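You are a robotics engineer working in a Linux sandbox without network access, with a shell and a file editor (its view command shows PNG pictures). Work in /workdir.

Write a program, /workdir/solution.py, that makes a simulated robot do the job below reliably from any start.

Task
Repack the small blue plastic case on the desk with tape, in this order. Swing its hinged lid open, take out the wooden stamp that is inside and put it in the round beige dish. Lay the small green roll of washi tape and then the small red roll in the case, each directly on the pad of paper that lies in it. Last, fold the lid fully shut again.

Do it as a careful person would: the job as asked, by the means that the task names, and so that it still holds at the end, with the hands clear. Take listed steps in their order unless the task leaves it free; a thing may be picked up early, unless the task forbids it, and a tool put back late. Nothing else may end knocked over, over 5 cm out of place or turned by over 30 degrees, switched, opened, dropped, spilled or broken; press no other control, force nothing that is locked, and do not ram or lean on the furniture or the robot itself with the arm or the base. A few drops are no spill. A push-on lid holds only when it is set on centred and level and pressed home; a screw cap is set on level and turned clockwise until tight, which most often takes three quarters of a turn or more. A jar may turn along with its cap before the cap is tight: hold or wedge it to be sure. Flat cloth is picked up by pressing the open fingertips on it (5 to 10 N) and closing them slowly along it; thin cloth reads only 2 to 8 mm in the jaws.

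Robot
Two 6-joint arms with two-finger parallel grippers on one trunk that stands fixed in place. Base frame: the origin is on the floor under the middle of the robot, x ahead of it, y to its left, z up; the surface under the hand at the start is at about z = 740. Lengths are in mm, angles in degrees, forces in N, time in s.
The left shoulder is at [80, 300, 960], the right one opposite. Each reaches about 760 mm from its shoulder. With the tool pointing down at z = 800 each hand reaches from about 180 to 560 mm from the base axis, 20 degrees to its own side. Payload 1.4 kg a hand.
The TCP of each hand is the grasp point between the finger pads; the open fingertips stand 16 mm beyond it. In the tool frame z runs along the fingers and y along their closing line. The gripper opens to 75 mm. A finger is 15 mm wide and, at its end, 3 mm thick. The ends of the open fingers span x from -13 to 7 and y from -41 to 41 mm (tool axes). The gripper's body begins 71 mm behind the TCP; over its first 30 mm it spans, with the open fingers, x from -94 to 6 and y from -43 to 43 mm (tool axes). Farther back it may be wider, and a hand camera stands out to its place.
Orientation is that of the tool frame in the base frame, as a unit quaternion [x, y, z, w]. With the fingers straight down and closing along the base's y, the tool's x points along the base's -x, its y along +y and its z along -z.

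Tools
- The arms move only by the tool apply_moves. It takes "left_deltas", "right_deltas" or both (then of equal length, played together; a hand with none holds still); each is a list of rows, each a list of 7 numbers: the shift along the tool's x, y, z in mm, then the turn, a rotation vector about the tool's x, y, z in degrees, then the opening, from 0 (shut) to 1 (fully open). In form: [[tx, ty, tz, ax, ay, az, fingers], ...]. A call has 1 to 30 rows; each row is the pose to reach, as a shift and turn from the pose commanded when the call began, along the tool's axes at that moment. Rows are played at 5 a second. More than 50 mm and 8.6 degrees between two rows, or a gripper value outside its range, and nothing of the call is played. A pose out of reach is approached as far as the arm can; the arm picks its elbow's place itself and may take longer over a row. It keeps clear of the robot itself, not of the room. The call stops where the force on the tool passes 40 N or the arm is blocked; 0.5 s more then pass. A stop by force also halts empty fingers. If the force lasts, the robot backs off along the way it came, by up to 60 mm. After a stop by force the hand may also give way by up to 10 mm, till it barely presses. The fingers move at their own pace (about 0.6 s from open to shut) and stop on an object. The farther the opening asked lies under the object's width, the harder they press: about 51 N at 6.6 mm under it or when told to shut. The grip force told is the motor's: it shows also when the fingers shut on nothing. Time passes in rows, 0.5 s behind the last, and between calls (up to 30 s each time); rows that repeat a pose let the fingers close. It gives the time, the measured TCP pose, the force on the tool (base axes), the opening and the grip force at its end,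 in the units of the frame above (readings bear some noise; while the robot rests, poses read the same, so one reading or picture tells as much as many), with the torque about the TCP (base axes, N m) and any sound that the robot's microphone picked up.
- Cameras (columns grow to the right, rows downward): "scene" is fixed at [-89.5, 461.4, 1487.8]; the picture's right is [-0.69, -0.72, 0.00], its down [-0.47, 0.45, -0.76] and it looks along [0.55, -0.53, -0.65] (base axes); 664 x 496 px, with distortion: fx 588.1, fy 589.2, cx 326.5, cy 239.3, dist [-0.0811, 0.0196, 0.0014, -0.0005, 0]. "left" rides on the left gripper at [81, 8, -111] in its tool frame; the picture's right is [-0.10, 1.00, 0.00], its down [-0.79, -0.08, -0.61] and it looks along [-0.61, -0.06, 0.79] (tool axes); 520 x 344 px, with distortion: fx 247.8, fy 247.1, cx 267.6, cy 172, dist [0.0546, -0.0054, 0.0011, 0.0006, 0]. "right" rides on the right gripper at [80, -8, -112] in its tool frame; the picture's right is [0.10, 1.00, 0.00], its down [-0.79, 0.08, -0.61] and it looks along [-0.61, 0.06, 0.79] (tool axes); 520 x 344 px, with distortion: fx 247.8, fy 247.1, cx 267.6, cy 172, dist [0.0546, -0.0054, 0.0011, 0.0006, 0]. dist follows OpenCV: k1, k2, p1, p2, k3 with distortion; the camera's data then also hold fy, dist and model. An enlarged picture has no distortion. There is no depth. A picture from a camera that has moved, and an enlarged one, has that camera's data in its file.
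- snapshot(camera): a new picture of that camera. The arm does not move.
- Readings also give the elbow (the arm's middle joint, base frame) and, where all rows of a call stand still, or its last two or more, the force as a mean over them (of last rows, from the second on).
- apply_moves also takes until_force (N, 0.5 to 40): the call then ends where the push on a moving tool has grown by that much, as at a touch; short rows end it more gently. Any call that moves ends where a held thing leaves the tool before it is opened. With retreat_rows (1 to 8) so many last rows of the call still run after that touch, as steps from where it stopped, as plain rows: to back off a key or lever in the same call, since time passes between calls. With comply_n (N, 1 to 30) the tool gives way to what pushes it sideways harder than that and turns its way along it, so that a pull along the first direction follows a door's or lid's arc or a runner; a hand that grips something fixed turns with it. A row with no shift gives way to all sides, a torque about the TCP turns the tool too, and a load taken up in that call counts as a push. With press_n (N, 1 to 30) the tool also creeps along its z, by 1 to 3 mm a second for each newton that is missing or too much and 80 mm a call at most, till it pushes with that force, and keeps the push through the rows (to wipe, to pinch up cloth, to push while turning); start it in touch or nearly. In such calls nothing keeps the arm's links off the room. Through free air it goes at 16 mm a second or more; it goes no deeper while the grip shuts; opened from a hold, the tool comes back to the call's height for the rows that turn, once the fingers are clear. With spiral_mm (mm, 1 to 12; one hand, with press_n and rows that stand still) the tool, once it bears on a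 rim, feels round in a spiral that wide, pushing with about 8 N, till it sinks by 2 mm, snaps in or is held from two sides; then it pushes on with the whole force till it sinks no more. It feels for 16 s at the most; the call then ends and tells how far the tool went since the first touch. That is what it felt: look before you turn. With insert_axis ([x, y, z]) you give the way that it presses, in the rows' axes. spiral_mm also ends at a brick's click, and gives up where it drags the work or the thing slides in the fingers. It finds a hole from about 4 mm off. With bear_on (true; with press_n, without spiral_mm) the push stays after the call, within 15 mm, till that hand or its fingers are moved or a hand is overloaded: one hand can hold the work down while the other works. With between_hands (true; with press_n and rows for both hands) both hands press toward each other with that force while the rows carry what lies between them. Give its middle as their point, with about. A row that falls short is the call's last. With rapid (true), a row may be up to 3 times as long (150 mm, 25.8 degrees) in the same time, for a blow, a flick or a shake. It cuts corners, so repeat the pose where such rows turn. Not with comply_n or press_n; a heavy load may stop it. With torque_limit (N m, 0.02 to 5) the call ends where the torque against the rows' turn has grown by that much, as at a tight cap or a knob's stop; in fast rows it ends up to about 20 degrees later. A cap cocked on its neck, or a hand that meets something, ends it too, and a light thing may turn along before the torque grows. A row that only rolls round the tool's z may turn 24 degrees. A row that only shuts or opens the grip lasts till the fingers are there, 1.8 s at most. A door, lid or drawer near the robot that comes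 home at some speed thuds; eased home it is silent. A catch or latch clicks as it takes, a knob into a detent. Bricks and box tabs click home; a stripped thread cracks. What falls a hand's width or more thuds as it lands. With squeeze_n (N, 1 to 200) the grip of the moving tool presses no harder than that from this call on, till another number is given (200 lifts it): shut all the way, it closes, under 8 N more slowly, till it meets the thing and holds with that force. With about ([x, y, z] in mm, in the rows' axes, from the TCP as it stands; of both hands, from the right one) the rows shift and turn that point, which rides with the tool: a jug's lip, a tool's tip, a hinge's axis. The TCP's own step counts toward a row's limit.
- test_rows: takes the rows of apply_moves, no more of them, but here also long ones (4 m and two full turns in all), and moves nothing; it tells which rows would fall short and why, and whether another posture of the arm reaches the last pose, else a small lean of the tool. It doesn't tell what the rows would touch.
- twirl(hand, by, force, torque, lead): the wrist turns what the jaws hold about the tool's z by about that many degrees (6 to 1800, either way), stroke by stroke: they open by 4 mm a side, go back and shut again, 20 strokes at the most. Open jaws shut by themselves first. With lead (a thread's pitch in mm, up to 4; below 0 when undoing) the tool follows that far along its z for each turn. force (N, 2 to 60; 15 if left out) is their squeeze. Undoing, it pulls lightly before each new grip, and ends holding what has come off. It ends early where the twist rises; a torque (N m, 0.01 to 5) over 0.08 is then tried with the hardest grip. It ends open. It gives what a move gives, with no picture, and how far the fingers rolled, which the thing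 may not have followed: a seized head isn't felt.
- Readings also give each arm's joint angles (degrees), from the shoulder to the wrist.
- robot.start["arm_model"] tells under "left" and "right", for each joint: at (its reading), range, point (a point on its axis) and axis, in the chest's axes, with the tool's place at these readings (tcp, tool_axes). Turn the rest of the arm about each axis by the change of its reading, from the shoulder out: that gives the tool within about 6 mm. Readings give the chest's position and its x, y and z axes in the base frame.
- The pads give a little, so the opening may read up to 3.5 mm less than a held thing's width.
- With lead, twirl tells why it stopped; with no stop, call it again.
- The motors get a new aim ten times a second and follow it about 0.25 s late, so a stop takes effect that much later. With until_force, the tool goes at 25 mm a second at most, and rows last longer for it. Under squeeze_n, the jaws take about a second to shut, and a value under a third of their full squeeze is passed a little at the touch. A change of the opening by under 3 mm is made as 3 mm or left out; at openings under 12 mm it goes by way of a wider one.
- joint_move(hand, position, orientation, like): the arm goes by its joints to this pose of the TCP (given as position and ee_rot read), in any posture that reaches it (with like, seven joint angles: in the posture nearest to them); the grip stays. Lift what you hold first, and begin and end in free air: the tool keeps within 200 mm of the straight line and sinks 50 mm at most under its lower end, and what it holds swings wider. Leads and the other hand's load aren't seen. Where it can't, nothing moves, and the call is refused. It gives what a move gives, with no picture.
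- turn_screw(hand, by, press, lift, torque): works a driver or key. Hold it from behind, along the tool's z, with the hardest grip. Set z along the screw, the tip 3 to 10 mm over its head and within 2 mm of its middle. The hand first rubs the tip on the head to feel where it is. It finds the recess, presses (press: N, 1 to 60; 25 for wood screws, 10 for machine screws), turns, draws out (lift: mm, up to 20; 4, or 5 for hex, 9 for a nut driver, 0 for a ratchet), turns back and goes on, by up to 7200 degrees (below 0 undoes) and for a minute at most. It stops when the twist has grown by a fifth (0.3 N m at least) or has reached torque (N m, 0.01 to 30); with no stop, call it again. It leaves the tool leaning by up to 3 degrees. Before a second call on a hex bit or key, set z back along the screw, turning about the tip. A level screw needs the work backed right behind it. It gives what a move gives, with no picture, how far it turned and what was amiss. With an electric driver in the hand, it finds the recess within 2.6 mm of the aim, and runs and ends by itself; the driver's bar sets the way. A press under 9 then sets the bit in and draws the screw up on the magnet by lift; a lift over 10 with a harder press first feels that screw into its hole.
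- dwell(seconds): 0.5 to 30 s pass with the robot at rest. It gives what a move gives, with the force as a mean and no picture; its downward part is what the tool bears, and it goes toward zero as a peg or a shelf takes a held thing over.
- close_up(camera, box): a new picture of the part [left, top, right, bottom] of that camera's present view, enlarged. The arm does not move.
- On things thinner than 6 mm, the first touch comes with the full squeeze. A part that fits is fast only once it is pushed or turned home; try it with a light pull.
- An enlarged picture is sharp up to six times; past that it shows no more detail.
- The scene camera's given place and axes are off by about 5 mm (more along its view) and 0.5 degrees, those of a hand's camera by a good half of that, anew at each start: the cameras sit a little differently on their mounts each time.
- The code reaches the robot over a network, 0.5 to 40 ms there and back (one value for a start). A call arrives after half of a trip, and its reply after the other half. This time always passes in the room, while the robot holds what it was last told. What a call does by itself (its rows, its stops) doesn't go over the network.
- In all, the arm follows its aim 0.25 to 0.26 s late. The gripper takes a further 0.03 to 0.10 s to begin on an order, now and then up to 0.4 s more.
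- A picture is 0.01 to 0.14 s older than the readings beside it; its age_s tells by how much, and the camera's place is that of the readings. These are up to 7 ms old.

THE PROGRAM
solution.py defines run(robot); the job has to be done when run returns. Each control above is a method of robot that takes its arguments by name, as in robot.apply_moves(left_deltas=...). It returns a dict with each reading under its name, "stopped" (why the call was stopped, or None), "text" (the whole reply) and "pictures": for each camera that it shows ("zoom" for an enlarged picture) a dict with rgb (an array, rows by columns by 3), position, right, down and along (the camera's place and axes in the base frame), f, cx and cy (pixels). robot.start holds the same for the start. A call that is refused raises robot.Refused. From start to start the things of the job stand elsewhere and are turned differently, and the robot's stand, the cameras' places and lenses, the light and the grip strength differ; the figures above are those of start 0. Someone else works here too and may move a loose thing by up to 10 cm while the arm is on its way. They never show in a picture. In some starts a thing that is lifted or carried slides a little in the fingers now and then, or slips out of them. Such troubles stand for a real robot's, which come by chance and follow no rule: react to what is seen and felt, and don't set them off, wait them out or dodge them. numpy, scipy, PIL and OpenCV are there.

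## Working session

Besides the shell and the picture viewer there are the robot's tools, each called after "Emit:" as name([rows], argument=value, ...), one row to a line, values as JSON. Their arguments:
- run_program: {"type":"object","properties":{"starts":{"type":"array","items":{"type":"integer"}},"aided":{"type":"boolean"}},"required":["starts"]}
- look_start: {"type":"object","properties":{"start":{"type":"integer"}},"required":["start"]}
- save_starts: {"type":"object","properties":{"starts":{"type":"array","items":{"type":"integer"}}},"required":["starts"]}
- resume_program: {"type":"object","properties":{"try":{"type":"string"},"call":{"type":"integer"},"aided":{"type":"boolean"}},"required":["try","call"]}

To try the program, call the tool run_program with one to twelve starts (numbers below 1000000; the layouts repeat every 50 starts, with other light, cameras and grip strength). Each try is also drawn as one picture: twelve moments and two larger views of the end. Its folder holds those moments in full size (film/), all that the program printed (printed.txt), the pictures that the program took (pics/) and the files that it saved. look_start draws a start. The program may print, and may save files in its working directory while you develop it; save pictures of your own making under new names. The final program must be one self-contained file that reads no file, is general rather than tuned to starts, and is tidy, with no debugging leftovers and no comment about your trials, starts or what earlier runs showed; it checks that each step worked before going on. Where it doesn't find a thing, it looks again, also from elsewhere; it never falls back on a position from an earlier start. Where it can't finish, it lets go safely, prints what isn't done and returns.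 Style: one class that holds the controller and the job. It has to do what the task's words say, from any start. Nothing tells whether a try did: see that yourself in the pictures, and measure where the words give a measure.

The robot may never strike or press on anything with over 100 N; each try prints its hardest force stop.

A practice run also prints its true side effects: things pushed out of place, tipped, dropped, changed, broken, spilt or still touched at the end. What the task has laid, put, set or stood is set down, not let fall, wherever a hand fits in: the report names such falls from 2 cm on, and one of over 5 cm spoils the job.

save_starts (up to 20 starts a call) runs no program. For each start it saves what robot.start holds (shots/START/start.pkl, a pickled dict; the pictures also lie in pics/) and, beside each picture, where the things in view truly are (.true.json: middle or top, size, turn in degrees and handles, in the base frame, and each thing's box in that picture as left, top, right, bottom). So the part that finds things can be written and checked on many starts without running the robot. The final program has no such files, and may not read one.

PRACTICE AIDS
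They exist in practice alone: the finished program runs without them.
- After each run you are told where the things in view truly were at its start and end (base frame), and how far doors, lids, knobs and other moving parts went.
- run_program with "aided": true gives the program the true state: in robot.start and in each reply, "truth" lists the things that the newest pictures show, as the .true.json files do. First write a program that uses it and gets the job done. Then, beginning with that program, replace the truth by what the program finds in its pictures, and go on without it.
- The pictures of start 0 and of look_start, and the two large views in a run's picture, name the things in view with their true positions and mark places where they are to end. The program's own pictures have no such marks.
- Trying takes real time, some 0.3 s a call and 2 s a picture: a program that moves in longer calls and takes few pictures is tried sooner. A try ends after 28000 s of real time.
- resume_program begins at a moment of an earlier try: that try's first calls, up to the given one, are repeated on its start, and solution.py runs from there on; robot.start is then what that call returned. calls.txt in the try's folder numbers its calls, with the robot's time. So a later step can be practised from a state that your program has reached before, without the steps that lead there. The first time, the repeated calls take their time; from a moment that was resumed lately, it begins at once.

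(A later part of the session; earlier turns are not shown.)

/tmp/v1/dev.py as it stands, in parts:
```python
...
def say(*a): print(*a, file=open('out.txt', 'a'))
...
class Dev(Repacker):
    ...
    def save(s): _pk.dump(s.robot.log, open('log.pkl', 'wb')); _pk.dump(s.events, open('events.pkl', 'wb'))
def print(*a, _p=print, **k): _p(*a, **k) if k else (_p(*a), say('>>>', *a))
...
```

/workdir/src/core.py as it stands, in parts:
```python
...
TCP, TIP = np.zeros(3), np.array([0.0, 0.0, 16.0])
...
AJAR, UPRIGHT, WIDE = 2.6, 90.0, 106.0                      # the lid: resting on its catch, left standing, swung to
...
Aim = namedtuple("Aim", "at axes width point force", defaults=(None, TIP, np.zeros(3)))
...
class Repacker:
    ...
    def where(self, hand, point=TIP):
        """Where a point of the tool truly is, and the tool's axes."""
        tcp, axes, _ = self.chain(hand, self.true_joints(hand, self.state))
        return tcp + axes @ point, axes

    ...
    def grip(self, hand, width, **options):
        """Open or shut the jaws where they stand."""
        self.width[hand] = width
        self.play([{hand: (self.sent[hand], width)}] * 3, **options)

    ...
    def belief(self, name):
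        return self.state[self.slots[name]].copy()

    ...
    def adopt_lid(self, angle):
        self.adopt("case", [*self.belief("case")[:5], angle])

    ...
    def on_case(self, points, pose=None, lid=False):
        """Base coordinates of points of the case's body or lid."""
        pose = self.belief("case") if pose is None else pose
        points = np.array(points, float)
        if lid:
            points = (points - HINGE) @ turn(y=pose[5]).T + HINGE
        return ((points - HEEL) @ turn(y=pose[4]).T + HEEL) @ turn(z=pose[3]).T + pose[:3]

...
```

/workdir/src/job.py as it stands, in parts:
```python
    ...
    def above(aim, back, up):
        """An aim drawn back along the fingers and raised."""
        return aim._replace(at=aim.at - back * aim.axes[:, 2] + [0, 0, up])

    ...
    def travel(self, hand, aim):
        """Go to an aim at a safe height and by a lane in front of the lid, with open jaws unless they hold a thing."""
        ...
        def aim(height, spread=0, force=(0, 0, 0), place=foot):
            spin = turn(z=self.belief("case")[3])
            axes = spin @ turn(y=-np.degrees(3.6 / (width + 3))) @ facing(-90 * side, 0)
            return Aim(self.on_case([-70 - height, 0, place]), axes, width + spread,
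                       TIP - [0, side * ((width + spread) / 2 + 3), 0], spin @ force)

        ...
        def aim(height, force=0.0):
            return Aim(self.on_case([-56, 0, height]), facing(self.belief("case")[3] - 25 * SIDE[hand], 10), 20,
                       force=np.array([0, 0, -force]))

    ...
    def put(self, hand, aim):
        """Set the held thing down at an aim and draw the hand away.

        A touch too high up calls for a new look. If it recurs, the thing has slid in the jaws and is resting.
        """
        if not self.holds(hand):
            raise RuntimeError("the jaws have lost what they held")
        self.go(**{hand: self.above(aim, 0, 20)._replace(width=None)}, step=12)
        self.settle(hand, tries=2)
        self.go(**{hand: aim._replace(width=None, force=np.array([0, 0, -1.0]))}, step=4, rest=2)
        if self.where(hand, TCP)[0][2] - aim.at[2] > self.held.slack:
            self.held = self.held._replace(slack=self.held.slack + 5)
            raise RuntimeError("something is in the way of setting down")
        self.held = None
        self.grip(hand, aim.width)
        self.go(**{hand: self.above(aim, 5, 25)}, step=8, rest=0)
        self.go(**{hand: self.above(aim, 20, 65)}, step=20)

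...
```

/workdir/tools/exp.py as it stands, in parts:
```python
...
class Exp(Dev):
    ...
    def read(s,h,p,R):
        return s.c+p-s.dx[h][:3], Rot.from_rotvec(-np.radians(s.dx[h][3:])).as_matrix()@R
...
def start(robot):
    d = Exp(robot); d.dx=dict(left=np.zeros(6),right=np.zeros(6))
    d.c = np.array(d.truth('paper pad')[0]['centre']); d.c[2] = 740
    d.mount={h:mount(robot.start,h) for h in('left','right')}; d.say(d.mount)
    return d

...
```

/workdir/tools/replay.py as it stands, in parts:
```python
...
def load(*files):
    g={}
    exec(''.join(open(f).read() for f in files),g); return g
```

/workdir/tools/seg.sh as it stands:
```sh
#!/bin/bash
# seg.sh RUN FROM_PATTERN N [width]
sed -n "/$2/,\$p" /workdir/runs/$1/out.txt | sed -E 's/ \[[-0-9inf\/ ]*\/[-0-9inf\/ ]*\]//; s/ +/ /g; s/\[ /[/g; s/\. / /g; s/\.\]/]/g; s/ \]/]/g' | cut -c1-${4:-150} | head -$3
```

```bash
cd /workdir && cat > tools/moves.py <<'EOF'
import pickle,glob,numpy as np,sys
seen=set()
for f in sorted(glob.glob('/workdir/runs/0[3-9]*/log.pkl')):
    st=f.split('/')[-2]
    try: L=pickle.load(open(f,'rb'))
    except Exception: continue
    T=[t for n,k,r in L[:22] for t in r.get('truth',[]) if t['name'].endswith('case lid')]
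    if not T: continue
    c=np.array(T[0]['pivot'][:2])-[72,0]
    for name in ('washi tape','sorting dish'):
        P=[]
        for i,(n,k,r) in enumerate(L):
            for t in r.get('truth',[]):
                if t['name']==name and t['foot_top_z'][0]<742:
                    p=np.array(t['centre'][:2])-c
                    if all(np.linalg.norm(p-q)>25 for q,_ in P): P.append((p,i))
        if len(P)>(2 if name=='washi tape' else 1):
            key=st[4:]
            if key not in seen: print(st,name,[(p.round().astype(int).tolist(),i) for p,i in P])
            seen.add(key)
EOF
timeout 550 python tools/moves.py
```

```text
042_start8 washi tape [([-37, -224], 0), ([63, -381], 0), ([51, -263], 117)]
044_start17 washi tape [([24, -139], 0), ([81, -370], 0), ([-53, -165], 100)]
044_start26 washi tape [([31, -185], 0), ([68, -275], 0), ([54, -198], 143)]
045_start53 washi tape [([-50, -253], 0), ([29, -187], 0), ([30, -124], 135)]
045_start58 washi tape [([-37, -224], 0), ([63, -381], 0), ([67, -461], 120)]
046_start59 sorting dish [([-63, 210], 0), ([-31, 210], 111), ([-2, 210], 147)]
047_start69 washi tape [([-40, -207], 0), ([108, -203], 0), ([23, -168], 98)]
047_start70 washi tape [([-61, -141], 0), ([111, -328], 0), ([103, -403], 126)]
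048_start72 washi tape [([-85, -276], 0), ([36, -140], 0), ([-50, -176], 118)]
048_start78 washi tape [([46, -163], 0), ([71, -365], 0), ([131, -363], 120)]
```

```bash
cd /workdir && cat tools/mk.sh tools/mkfinal.sh; python - <<'EOF'
import pickle,glob
K={}
for s in (72,73,74,75,76,79):
    L=pickle.load(open(glob.glob(f'/workdir/runs/048_start{s}/log.pkl')[0],'rb')); r=L[0][2]
    K[s]=(tuple(r['left_position']),tuple(r['right_position']))
print(K)
open('/workdir/src/faults.py','w').write('''
KEYS = %r
FAULT = {72: 'raise', 73: 'lower', 74: 'stamp', 75: 'roll', 76: 'nodish', 79: 'slide'}
class Faulty(Dev):
    def __init__(s, robot):
        k = min(KEYS, key=lambda k: np.abs(np.array(KEYS[k]) - [robot.start['left_position'], robot.start['right_position']]).sum())
        s.fault = FAULT[k]; s.used = set(); say('FAULT', s.fault); super().__init__(robot)
    def once(s, f, tag=''):
        if s.fault == f and f + tag not in s.used: s.used.add(f + tag); say('INJECT', f, tag); return True
    def raise_lid(s, hand):
        if s.once('raise'):
            go = s.go
            def off(**k):
                k[hand] = [a._replace(at=a.at + ([-25, 0, 0] if a.at[2] < 900 else 0) + ([0, 0, 12] if a.at[2] > 800 else np.zeros(3))) for a in (k[hand] if isinstance(k[hand], list) else [k[hand]])]; go(**k)
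            see = s.see; s.go = off
            try: super().raise_lid(hand)
            finally: del s.go
        else: super().raise_lid(hand)
    def lower_lid(s, hand):
        if s.once('lower'): s.adopt_lid(AJAR)
        else: super().lower_lid(hand)
    def press_lid(s, hand):
        if not s.once('lower', 'press'): super().press_lid(hand)
    def drop(s, hand, at):
        s.travel(hand, Aim(np.array(at, float), s.held.source.axes, None, TCP)); s.grip(hand, 60); s.grip(hand, 0)
    def pick(s, hand, name):
        super().pick(hand, name)
        if name == 'stamp' and s.once('stamp'): s.drop(hand, [*(s.belief('case')[:2] + [-20, 165]), 800])
        if name == 'green' and s.once('roll'): s.drop(hand, s.on_case([10, -25, 62]))
        if name == 'red' and s.once('roll', 'red'): s.drop(hand, [*(s.belief('case')[:2] + [-30, -150]), 815])
        if s.once('slide', name): s.held = s.held._replace(foot=s.held.foot + s.held.source.axes.T @ [0, 0, 11 if name != 'stamp' else 20])
    def see(s, cam, name): return False if s.fault == 'nodish' and name == 'dish' else super().see(cam, name)
Dev_ = Faulty
def run(robot):
    d = Faulty(robot)
    try: d.run()
    except Exception: say(_tb.format_exc()[-700:])
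    finally: d.save()
''' % K)
EOF
cat src/core.py src/job.py src/dev.py src/faults.py > solution.py && python -m py_compile solution.py && cp -r src keep/src_048
```

```text
#!/bin/bash
cd /workdir; cat src/core.py src/job.py src/dev.py > solution.py; python -c "import solution"
#!/bin/bash
cd /workdir; cat src/core.py src/job.py src/tail.py > solution.py; python -c "import solution"
{72: ((397.3, 297.6, 885.2), (397.1, -303.0, 884.7)), 73: ((400.9, 303.1, 887.4), (396.6, -300.6, 884.2)), 74: ((398.4, 302.6, 886.2), (398.7, -299.5, 884.8)), 75: ((397.4, 299.2, 885.0), (398.0, -299.4, 884.7)), 76: ((397.3, 302.9, 885.4), (399.0, -299.4, 884.8)), 79: ((397.1, 301.7, 884.9), (396.9, -302.6, 884.7))}
```

Emit:
run_program(starts=[72,73,74,75,76,79], aided=true)

```text
start 72: the program ran to its end; ended at 358 s after 171 calls; force stops 0; side effects: none; picture: runs/049_start72/film.png
truly, at the start (base frame, mm): autumn leaves project case lid middle [459.0, 20.0, 798.0], turned to -0.0 degrees (shut 0.0, open 170.0); rubber stamp middle [460.0, 20.0, 771.0], turned -180.0 degrees; sorting dish middle [443.0, 200.0, 758.0], turned 11.0 degrees; washi tape middle [375.0, -256.0, 747.0], turned 16.0 degrees; paper pad middle [460.0, 20.0, 750.0], turned -90.0 degrees; washi tape middle [496.0, -120.0, 747.0], turned -47.0 degrees; class card middle [400.0, -380.0, 741.0], turned -180.0 degrees; sequin packet middle [536.0, 435.0, 875.0], turned 179.0 degrees; sequin packet middle [532.0, 437.0, 846.0], turned 180.0 degrees; sequin packet middle [536.0, 436.0, 817.0], turned 178.0 degrees; basket middle [535.0, 440.0, 802.0], turned -90.0 degrees; sequin packet middle [531.0, 443.0, 788.0], turned -179.0 degrees; sequin packet middle [532.0, 439.0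, 759.0], turned -178.0 degrees; stapler arm middle [635.0, 289.0, 781.0], turned to -0.0 degrees (shut 0.0, open 9.0); stapler middle [635.0, 290.0, 756.0], turned -100.0 degrees; coloured pencil middle [648.0, 164.0, 910.0], turned -176.0 degrees
truly, at the end (base frame, mm): autumn leaves project case lid middle [449.0, 22.0, 798.0], turned to -0.0 degrees (shut 0.0, open 170.0); rubber stamp middle [443.0, 201.0, 760.0], turned 170.0 degrees; sorting dish middle [445.0, 199.0, 758.0], turned 12.0 degrees; washi tape middle [436.0, 45.0, 763.0], turned 25.0 degrees; paper pad middle [461.0, 22.0, 750.0], turned -92.0 degrees; washi tape middle [476.0, -2.0, 763.0], turned -125.0 degrees; sequin packet middle [536.0, 435.0, 875.0], turned 179.0 degrees; sequin packet middle [532.0, 437.0, 846.0], turned 180.0 degrees; class card middle [400.0, -380.0, 741.0], turned -180.0 degrees; basket middle [535.0, 440.0, 802.0], turned -90.0 degrees; coloured pencil middle [648.0, 164.0, 910.0], turned -176.0 degrees; stapler arm middle [635.0, 289.0, 781.0], turned to -0.0 degrees (shut 0.0, open 9.0); coloured pencil middle [646.0, 148.0, 910.0], turned -117.0 degrees; gel pen middle [655.0, -159.0, 979.0], turned -31.0 degrees; coloured pencil middle [662.0, 170.0, 910.0], turned 124.0 degrees; gel pen middle [670.0, -268.0, 1006.0], turned 180.0 degrees
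truly, parts that move: autumn leaves project case lid turns from 0 (shut) to 170 (open) degrees: -0 at the start, -0 to 107.1 on the way, -0 at the end; stapler arm turns from 0 (shut) to 9 (open) degrees: -0 at the start, -0 to -0 on the way, -0 at the end
Trying to open the lid: the lid did not stay up
The case is repacked and shut.

start 73: the program ran to its end; ended at 360 s after 175 calls; force stops 0; side effects: none; picture: runs/049_start73/film.png
truly, at the start (base frame, mm): autumn leaves project case lid middle [409.0, 20.0, 798.0], turned to -0.0 degrees (shut 0.0, open 170.0); rubber stamp middle [410.0, 20.0, 771.0], turned -180.0 degrees; sorting dish middle [344.0, 201.0, 758.0], turned 106.0 degrees; washi tape middle [428.0, -149.0, 747.0], turned -63.0 degrees; paper pad middle [410.0, 20.0, 750.0], turned -90.0 degrees; washi tape middle [413.0, -232.0, 747.0], turned -152.0 degrees; sequin packet middle [486.0, 435.0, 875.0], turned 179.0 degrees; sequin packet middle [482.0, 437.0, 846.0], turned 180.0 degrees; class card middle [350.0, -380.0, 741.0], turned -180.0 degrees; sequin packet middle [486.0, 436.0, 817.0], turned 178.0 degrees; basket middle [485.0, 440.0, 802.0], turned -90.0 degrees; sequin packet middle [481.0, 443.0, 788.0], turned -179.0 degrees; sequin packet middle [481.0, 439.0, 759.0], turned -178.0 degrees; stapler arm middle [585.0, 289.0, 781.0], turned to -0.0 degrees (shut 0.0, open 9.0); stapler middle [585.0, 290.0, 756.0], turned -100.0 degrees; coloured pencil middle [598.0, 164.0, 910.0], turned -176.0 degrees
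truly, at the end (base frame, mm): autumn leaves project case lid middle [408.0, 20.0, 798.0], turned to -0.0 degrees (shut 0.0, open 170.0); rubber stamp middle [343.0, 200.0, 760.0], turned 128.0 degrees; sorting dish middle [347.0, 199.0, 758.0], turned 106.0 degrees; washi tape middle [396.0, 43.0, 763.0], turned -64.0 degrees; paper pad middle [419.0, 19.0, 750.0], turned -94.0 degrees; washi tape middle [432.0, -4.0, 763.0], turned -172.0 degrees; class card middle [350.0, -380.0, 741.0], turned -180.0 degrees; basket middle [485.0, 440.0, 802.0], turned -90.0 degrees; coloured pencil middle [598.0, 164.0, 910.0], turned -176.0 degrees; stapler arm middle [585.0, 289.0, 781.0], turned to -0.0 degrees (shut 0.0, open 9.0); coloured pencil middle [612.0, 170.0, 910.0], turned 124.0 degrees; pen cup middle [610.0, 155.0, 890.0], turned 180.0 degrees; gel pen middle [605.0, -159.0, 979.0], turned -31.0 degrees; stapler middle [585.0, 290.0, 756.0], turned -100.0 degrees; coloured pencil middle [608.0, 140.0, 910.0], turned -56.0 degrees; gel pen middle [620.0, -268.0, 1006.0], turned 180.0 degrees
truly, parts that move: autumn leaves project case lid turns from 0 (shut) to 170 (open) degrees: -0 at the start, -0 to 105.8 on the way, -0 at the end; stapler arm turns from 0 (shut) to 9 (open) degrees: -0 at the start, -0 to -0 on the way, -0 at the end
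Trying to shut the lid: the lid did not come down
Trying to shut the lid: the lid's catch has not taken
The case is repacked and shut.

start 74: the program ran to its end; ended at 366 s after 178 calls; force stops 0; side effects: none; picture: runs/049_start74/film.png
truly, at the start (base frame, mm): autumn leaves project case lid middle [509.0, 20.0, 798.0], turned to -0.0 degrees (shut 0.0, open 170.0); rubber stamp middle [510.0, 20.0, 771.0], turned -180.0 degrees; sorting dish middle [422.0, 351.0, 758.0], turned 169.0 degrees; washi tape middle [438.0, -132.0, 747.0], turned 81.0 degrees; paper pad middle [510.0, 20.0, 750.0], turned -90.0 degrees; washi tape middle [515.0, -234.0, 747.0], turned -27.0 degrees; class card middle [450.0, -380.0, 741.0], turned -180.0 degrees; sequin packet middle [586.0, 435.0, 875.0], turned 179.0 degrees; sequin packet middle [582.0, 437.0, 846.0], turned 180.0 degrees; sequin packet middle [586.0, 436.0, 817.0], turned 178.0 degrees; sequin packet middle [581.0, 443.0, 788.0], turned -179.0 degrees; basket middle [585.0, 440.0, 802.0], turned -90.0 degrees; sequin packet middle [582.0, 439.0, 759.0], turned -178.0 degrees; stapler arm middle [685.0, 289.0, 781.0], turned to -0.0 degrees (shut 0.0, open 9.0); stapler middle [685.0, 290.0, 756.0], turned -100.0 degrees; project case middle [510.0, 20.0, 768.0], turned -90.0 degrees
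truly, at the end (base frame, mm): autumn leaves project case lid middle [486.0, 20.0, 798.0], turned to -0.0 degrees (shut 0.0, open 170.0); rubber stamp middle [422.0, 354.0, 760.0], turned -170.0 degrees; sorting dish middle [426.0, 352.0, 758.0], turned 169.0 degrees; washi tape middle [469.0, 41.0, 763.0], turned 86.0 degrees; paper pad middle [497.0, 21.0, 750.0], turned -91.0 degrees; washi tape middle [509.0, -2.0, 763.0], turned -47.0 degrees; sequin packet middle [586.0, 435.0, 875.0], turned 179.0 degrees; sequin packet middle [582.0, 437.0, 846.0], turned 180.0 degrees; class card middle [450.0, -380.0, 741.0], turned -180.0 degrees; sequin packet middle [586.0, 436.0, 817.0], turned 178.0 degrees; basket middle [585.0, 440.0, 802.0], turned -90.0 degrees; coloured pencil middle [698.0, 164.0, 910.0], turned -176.0 degrees; stapler arm middle [685.0, 289.0, 781.0], turned to -0.0 degrees (shut 0.0, open 9.0); coloured pencil middle [696.0, 148.0, 910.0], turned -117.0 degrees; gel pen middle [705.0, -159.0, 979.0], turned -31.0 degrees; coloured pencil middle [712.0, 170.0, 910.0], turned 124.0 degrees
truly, parts that move: autumn leaves project case lid turns from 0 (shut) to 170 (open) degrees: -0 at the start, -0 to 106.5 on the way, -0 at the end; stapler arm turns from 0 (shut) to 9 (open) degrees: -0 at the start, -0 to -0 on the way, -0 at the end
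Trying to put the stamp in the dish: the jaws have lost what they held
The case is repacked and shut.

start 75: the program ran to its end; ended at 413 s after 209 calls; force stops 0; side effects: none; picture: runs/049_start75/film.png
truly, at the start (base frame, mm): autumn leaves project case lid middle [459.0, 20.0, 798.0], turned to -0.0 degrees (shut 0.0, open 170.0); rubber stamp middle [460.0, 20.0, 771.0], turned -180.0 degrees; sorting dish middle [424.0, 233.0, 758.0], turned -99.0 degrees; washi tape middle [396.0, -175.0, 747.0], turned 17.0 degrees; paper pad middle [460.0, 20.0, 750.0], turned -90.0 degrees; washi tape middle [556.0, -230.0, 747.0], turned 137.0 degrees; class card middle [400.0, -380.0, 741.0], turned -180.0 degrees; sequin packet middle [536.0, 435.0, 875.0], turned 179.0 degrees; sequin packet middle [532.0, 437.0, 846.0], turned 180.0 degrees; sequin packet middle [536.0, 436.0, 817.0], turned 178.0 degrees; basket middle [535.0, 440.0, 802.0], turned -90.0 degrees; sequin packet middle [531.0, 443.0, 788.0], turned -179.0 degrees; sequin packet middle [532.0, 439.0, 759.0], turned -178.0 degrees; stapler arm middle [635.0, 289.0, 781.0], turned to -0.0 degrees (shut 0.0, open 9.0); stapler middle [635.0, 290.0, 756.0], turned -100.0 degrees; coloured pencil middle [648.0, 164.0, 910.0], turned -176.0 degrees
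truly, at the end (base frame, mm): autumn leaves project case lid middle [452.0, 22.0, 798.0], turned to -0.0 degrees (shut 0.0, open 170.0); rubber stamp middle [424.0, 233.0, 760.0], turned 171.0 degrees; sorting dish middle [427.0, 233.0, 758.0], turned -100.0 degrees; washi tape middle [438.0, 44.0, 763.0], turned 70.0 degrees; paper pad middle [464.0, 21.0, 750.0], turned -93.0 degrees; washi tape middle [476.0, -1.0, 763.0], turned 150.0 degrees; sequin packet middle [536.0, 435.0, 875.0], turned 179.0 degrees; sequin packet middle [532.0, 437.0, 846.0], turned 180.0 degrees; class card middle [400.0, -380.0, 741.0], turned -180.0 degrees; sequin packet middle [536.0, 436.0, 817.0], turned 178.0 degrees; basket middle [535.0, 440.0, 802.0], turned -90.0 degrees; sequin packet middle [531.0, 443.0, 788.0], turned -179.0 degrees; sequin packet middle [532.0, 439.0, 759.0], turned -178.0 degrees; gel pen middle [655.0, -159.0, 979.0], turned -31.0 degrees; stapler arm middle [635.0, 289.0, 781.0], turned to -0.0 degrees (shut 0.0, open 9.0); gel pen middle [667.0, -190.0, 1006.0], turned -177.0 degrees
truly, parts that move: autumn leaves project case lid turns from 0 (shut) to 170 (open) degrees: -0 at the start, -0 to 104.7 on the way, -0 at the end; stapler arm turns from 0 (shut) to 9 (open) degrees: -0 at the start, -0 to -0 on the way, -0 at the end
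Trying to lay the green roll in the case: the jaws have lost what they held
Trying to lay the red roll in the case: stopped in row 7 (right hand): the held thing left the tool; the commanded pose is now the measured one
Trying to lay the red roll in the case: stopped in row 6 (right hand): the held thing left the tool; the commanded pose is now the measured one
The case is repacked and shut.

start 76: the program ran to its end; ended at 551 s after 374 calls; force stops 0; side effects: none; picture: runs/049_start76/film.png
truly, at the start (base frame, mm): autumn leaves project case lid middle [459.0, -30.0, 798.0], turned to -0.0 degrees (shut 0.0, open 170.0); rubber stamp middle [460.0, -30.0, 771.0], turned -180.0 degrees; sorting dish middle [368.0, 204.0, 758.0], turned -87.0 degrees; washi tape middle [491.0, -215.0, 747.0], turned 29.0 degrees; paper pad middle [460.0, -30.0, 750.0], turned -90.0 degrees; washi tape middle [528.0, -305.0, 747.0], turned -160.0 degrees; sequin packet middle [536.0, 385.0, 875.0], turned 179.0 degrees; sequin packet middle [532.0, 387.0, 846.0], turned 180.0 degrees; sequin packet middle [536.0, 386.0, 817.0], turned 178.0 degrees; sequin packet middle [531.0, 393.0, 788.0], turned -179.0 degrees; basket middle [535.0, 390.0, 802.0], turned -90.0 degrees; class card middle [400.0, -430.0, 741.0], turned -180.0 degrees; sequin packet middle [532.0, 389.0, 759.0], turned -178.0 degrees; stapler arm middle [635.0, 239.0, 781.0], turned to -0.0 degrees (shut 0.0, open 9.0); stapler middle [635.0, 240.0, 756.0], turned -100.0 degrees; gel pen middle [655.0, -209.0, 979.0], turned -31.0 degrees
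truly, at the end (base frame, mm): autumn leaves project case lid middle [528.0, -26.0, 870.0], turned to 90.4 degrees (shut 0.0, open 170.0); rubber stamp middle [492.0, -26.0, 771.0], turned -178.0 degrees; sorting dish middle [368.0, 204.0, 758.0], turned -87.0 degrees; washi tape middle [491.0, -215.0, 747.0], turned 29.0 degrees; paper pad middle [465.0, -28.0, 750.0], turned -88.0 degrees; washi tape middle [528.0, -305.0, 747.0], turned -160.0 degrees; sequin packet middle [536.0, 385.0, 875.0], turned 179.0 degrees; class card middle [400.0, -430.0, 741.0], turned -180.0 degrees; basket middle [535.0, 390.0, 802.0], turned -90.0 degrees; sequin packet middle [531.0, 393.0, 788.0], turned -179.0 degrees; sequin packet middle [532.0, 389.0, 759.0], turned -178.0 degrees; gel pen middle [655.0, -209.0, 979.0], turned -31.0 degrees; coloured pencil middle [648.0, 114.0, 910.0], turned -176.0 degrees; gel pen middle [670.0, -318.0, 1006.0], turned 180.0 degrees; gel pen middle [667.0, -240.0, 1006.0], turned -177.0 degrees; stapler arm middle [635.0, 239.0, 781.0], turned to -0.0 degrees (shut 0.0, open 9.0)
truly, parts that move: autumn leaves project case lid turns from 0 (shut) to 170 (open) degrees: -0 at the start, -0 to 105.6 on the way, 90.4 at the end; stapler arm turns from 0 (shut) to 9 (open) degrees: -0 at the start, -0 to -0 on the way, -0 at the end
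Trying to put the stamp in the dish: the dish is not to be seen
Trying to put the stamp in the dish: the dish is not to be seen
Trying to put the stamp in the dish: the dish is not to be seen
Trying to put the stamp in the dish: the dish is not to be seen
Trying to put the stamp in the dish: the dish is not to be seen
Trying to put the stamp in the dish: the dish is not to be seen
Trying to put the stamp in the dish: the dish is not to be seen
Trying to put the stamp in the dish: the dish is not to be seen
Not done: put the stamp in the dish; lay the green roll in the case; lay the red roll in the case; shut the lid

start 79: the program ran to its end; ended at 380 s after 189 calls; force stops 0; side effects: none; picture: runs/049_start79/film.png
truly, at the start (base frame, mm): autumn leaves project case lid middle [459.0, 20.0, 798.0], turned to -0.0 degrees (shut 0.0, open 170.0); rubber stamp middle [460.0, 20.0, 771.0], turned -180.0 degrees; sorting dish middle [475.0, 209.0, 758.0], turned 96.0 degrees; washi tape middle [346.0, -229.0, 747.0], turned 132.0 degrees; paper pad middle [460.0, 20.0, 750.0], turned -90.0 degrees; washi tape middle [524.0, -220.0, 747.0], turned 32.0 degrees; class card middle [400.0, -380.0, 741.0], turned -180.0 degrees; sequin packet middle [536.0, 435.0, 875.0], turned 179.0 degrees; sequin packet middle [532.0, 437.0, 846.0], turned 180.0 degrees; sequin packet middle [536.0, 436.0, 817.0], turned 178.0 degrees; basket middle [535.0, 440.0, 802.0], turned -90.0 degrees; sequin packet middle [531.0, 443.0, 788.0], turned -179.0 degrees; sequin packet middle [532.0, 439.0, 759.0], turned -178.0 degrees; stapler arm middle [635.0, 289.0, 781.0], turned to -0.0 degrees (shut 0.0, open 9.0); stapler middle [635.0, 290.0, 756.0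], turned -100.0 degrees; coloured pencil middle [648.0, 164.0, 910.0], turned -176.0 degrees
truly, at the end (base frame, mm): autumn leaves project case lid middle [457.0, 22.0, 798.0], turned to -0.0 degrees (shut 0.0, open 170.0); rubber stamp middle [505.0, 205.0, 760.0], turned 171.0 degrees; sorting dish middle [509.0, 203.0, 758.0], turned 94.0 degrees; washi tape middle [446.0, 49.0, 763.0], turned 111.0 degrees; paper pad middle [469.0, 20.0, 750.0], turned -92.0 degrees; washi tape middle [484.0, 3.0, 763.0], turned 11.0 degrees; sequin packet middle [536.0, 435.0, 875.0], turned 179.0 degrees; sequin packet middle [532.0, 437.0, 846.0], turned 180.0 degrees; class card middle [400.0, -380.0, 741.0], turned -180.0 degrees; sequin packet middle [536.0, 436.0, 817.0], turned 178.0 degrees; basket middle [535.0, 440.0, 802.0], turned -90.0 degrees; stapler arm middle [635.0, 289.0, 781.0], turned to -0.0 degrees (shut 0.0, open 9.0); gel pen middle [655.0, -159.0, 979.0], turned -31.0 degrees; coloured pencil middle [648.0, 164.0, 910.0], turned -176.0 degrees; gel pen middle [667.0, -190.0, 1006.0], turned -177.0 degrees; gel pen middle [670.0, -268.0, 1006.0], turned 180.0 degrees
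truly, parts that move: autumn leaves project case lid turns from 0 (shut) to 170 (open) degrees: -0 at the start, -0 to 105.7 on the way, -0 at the end; stapler arm turns from 0 (shut) to 9 (open) degrees: -0 at the start, -0 to -0 on the way, -0 at the end
Trying to put the stamp in the dish: something is in the way of setting down
Trying to put the stamp in the dish: something is in the way of setting down
Trying to lay the green roll in the case: something is in the way of setting down
Trying to lay the red roll in the case: something is in the way of setting down
The case is repacked and shut.
```

```bash
cd /workdir && tools/seg.sh 049_start75 "== stow right red" 50 150 | grep -v "^==" | sed -n 8,40p; python - <<'EOF'
p='src/job.py'; s=open(p).read()
old=s[s.index("        self.go(**{hand: aim._replace(width=None, force=np.array([0, 0, -1.0]))}, step=4, rest=2)"):s.index("            self.held = self.held._replace(slack")]
new='''        for height, push in ((12, 0), (6, 0), (0, 1.0)):
            lower = self.above(aim, 0, height)._replace(width=None, force=np.array([0, 0, -push]))
            self.go(**{hand: lower}, step=4, rest=2)
            if self.where(hand, TCP)[0][2] - lower.at[2] > 6:
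                break
        if self.where(hand, TCP)[0][2] - aim.at[2] > self.held.slack:
'''
s=s.replace(old,new)
open(p,'w').write(s)
EOF
sed -n '/def put/,/def is_stowed/p' src/job.py
```

```text
 #142 274.0 r tcp [551.5 -228.9 770.7] err [0.2 0.5 0.8] defl 5 F [-3.5, -0.7, 1.1] w 71.6 0.1
 #143 275.4 r tcp [554.7 -228.6 760.9] err [3.3 0.8 2.9] defl 5 F [-1.6, -1.3, 2.3] w 71.6 0.1
 #144 278.3 r tcp [555.7 -228.7 760.3] err [4.4 0.7 2.3] defl 4 F [-2.6, -0.4, 1.1] w 45.6 14.8
INJECT roll red
 #145 281.2 r tcp [500.1 -228.8 839.5] err defl 0 F [-0.1, 0.9, 0.2] w 20.3 0.1 STOP !!stopped in row 7 (right hand): the held thing left the tool; th
>>> Trying to lay the red roll in the case: stopped in row 7 (right hand): the held thing left the tool; the commanded pose is now the measured one
 #146 282.3 l tcp [386.7 287.4 930.4] err [-0 0.1 0] defl 0 F [-0.5, -0.4, 0.2] w 74.7 0.0
 #147 283.4 r tcp [500.1 -228.1 839.6] err [0.1 0.2 -0.4] defl 1 F [-0.3, 0.1, -0.9] w 0.0 4.4
 #148 288.0 r tcp [387.9 -2.4 888.7] err [-3.2 -0.9 -1.9] defl 3 F [-3.7, -3.9, 0.0] w 75.0 0.1
#149 see r case ok 0.98>0.98 [450.6 22.4 740.1 -2.5 0 91.1] dpiv [-2.4 1.3 0.1] dtab [-1.7 1.1 0.1] lid 90.8
#149 in_case red FAIL [556.3 -229.3 740 -0] off berth [81.5 -230.6] d [13.3 -0.3 -0] yaw 167.0 tilt 0
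#152 spy red ok 0.81 [544.7 -223.7 740 0] d [1.7 5.3 0] yaw 167.0 tilt 0
 #153 294.1 r tcp [465.8 -245.5 833.8] err [-1.6 -1.2 -1.2] defl 4 F [-2.8, -0.2, 1.0] w 75.0 0.1
#154 see r red ok 0.84>0.87 [544 -230.1 740 0] d [1 -1.1 -0] yaw 167.0 tilt 0
 #155 296.9 r tcp [519.9 -235.4 788.9] err [-2.7 -1.6 -2.7] defl 4 F [0.9, -1.9, 1.4] w 75.0 0.1
#156 see r red ok 0.90>0.89 [544 -229.4 740 -0] d [1 -0.4 -0] yaw 167.0 tilt 0
 #157 299.0 r tcp [530.5 -232.8 784.8] err [-0.6 -1.2 -0.1] defl 4 F [-1.9, -0.4, 1.2] w 69.0 0.0
#158 see r red ok 0.90>0.91 [543.5 -229.4 740 -0] d [0.5 -0.4 -0] yaw 167.0 tilt 0
 #159 300.9 r tcp [536.4 -230.7 769.9] err [-2.1 -0.4 -0] defl 4 F [-4.0, -2.1, 2.3] w 69.0 0.1
 #160 302.2 r tcp [538.4 -230.7 758.5] err [-0.2 -0.4 0.5] defl 4 F [-2.5, -0.9, 2.0] w 69.0 0.1
 #161 304.9 r tcp [538.2 -230.6 757.5] err [-0.3 -0.3 -0.5] defl 3 F [-1.7, -0.9, 1.3] w 44.1 16.3
 #162 307.3 r tcp [512.8 -231.2 838.6] err defl 0 F [-1.6, -0.5, 0.4] w 19.9 0.0 STOP !!stopped in row 6 (right hand): the held thing left the tool; t
>>> Trying to lay the red roll in the case: stopped in row 6 (right hand): the held thing left the tool; the commanded pose is now the measured one
 #163 308.5 l tcp [386.7 287.4 930.5] err [0.1 -0 0] defl 0 F [0.4, 0.4, 0.9] w 74.7 0.1
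 #164 309.6 r tcp [511.4 -231.2 838.4] err [-1.4 -0.4 -1.6] defl 6 F [1.3, -0.6, -1.2] w 0.0 12.1
 #165 314.1 r tcp [393.6 -0.4 892.4] err [2.5 1.3 1.7] defl 6 F [-2.9, -4.7, -0.7] w 75.0 0.1
#166 see r case ok 0.97>0.97 [450.6 22.3 740.1 -2.3 0 91.1] dpiv [-2.5 1.4 0.1] dtab [-1.6 1.3 0.1] lid 90.8
#166 in_case red FAIL [543.3 -228.9 740 -0] off berth [68.6 -230.3] d [-1.7 -1.9 -0] yaw 172.0 tilt 0
#169 spy red ok 0.80 [545.3 -221.7 740 0] d [0.3 5.3 0] yaw 172.0 tilt 0
 #170 320.6 r tcp [468.5 -241.1 834.6] err [0.5 1.3 -0.4] defl 6 F [-1.8, 0.8, 0.8] w 75.0 0.0
#171 see r red ok 0.83>0.86 [545.5 -227.4 740 0] d [0.5 -0.4 -0] yaw 172.0 tilt 0
 #172 323.5 r tcp [524.3 -230.8 792.8] err [0.2 0.4 1.3] defl 9 F [-0.2, -0.9, 1.4] w 75.0 0.1
    def put(self, hand, aim):
        """Set the held thing down at an aim and draw the hand away.

        A touch too high up calls for a new look. If it recurs, the thing has slid in the jaws and is resting.
        """
        if not self.holds(hand):
            raise RuntimeError("the jaws have lost what they held")
        self.go(**{hand: self.above(aim, 0, 20)._replace(width=None)}, step=12)
        self.settle(hand, tries=2)
        for height, push in ((12, 0), (6, 0), (0, 1.0)):
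            lower = self.above(aim, 0, height)._replace(width=None, force=np.array([0, 0, -push]))
            self.go(**{hand: lower}, step=4, rest=2)
            if self.where(hand, TCP)[0][2] - lower.at[2] > 6:
                break
        if self.where(hand, TCP)[0][2] - aim.at[2] > self.held.slack:
            self.held = self.held._replace(slack=self.held.slack + 5)
            raise RuntimeError("something is in the way of setting down")
        self.held = None
        self.grip(hand, aim.width)
        self.go(**{hand: self.above(aim, 5, 25)}, step=8, rest=0)
        self.go(**{hand: self.above(aim, 20, 65)}, step=20)

    def is_stowed(self, hand, name):
```

```bash
cd /workdir && tools/mk.sh && awk 'length>120' src/core.py src/job.py
```

```text
(no output)
```

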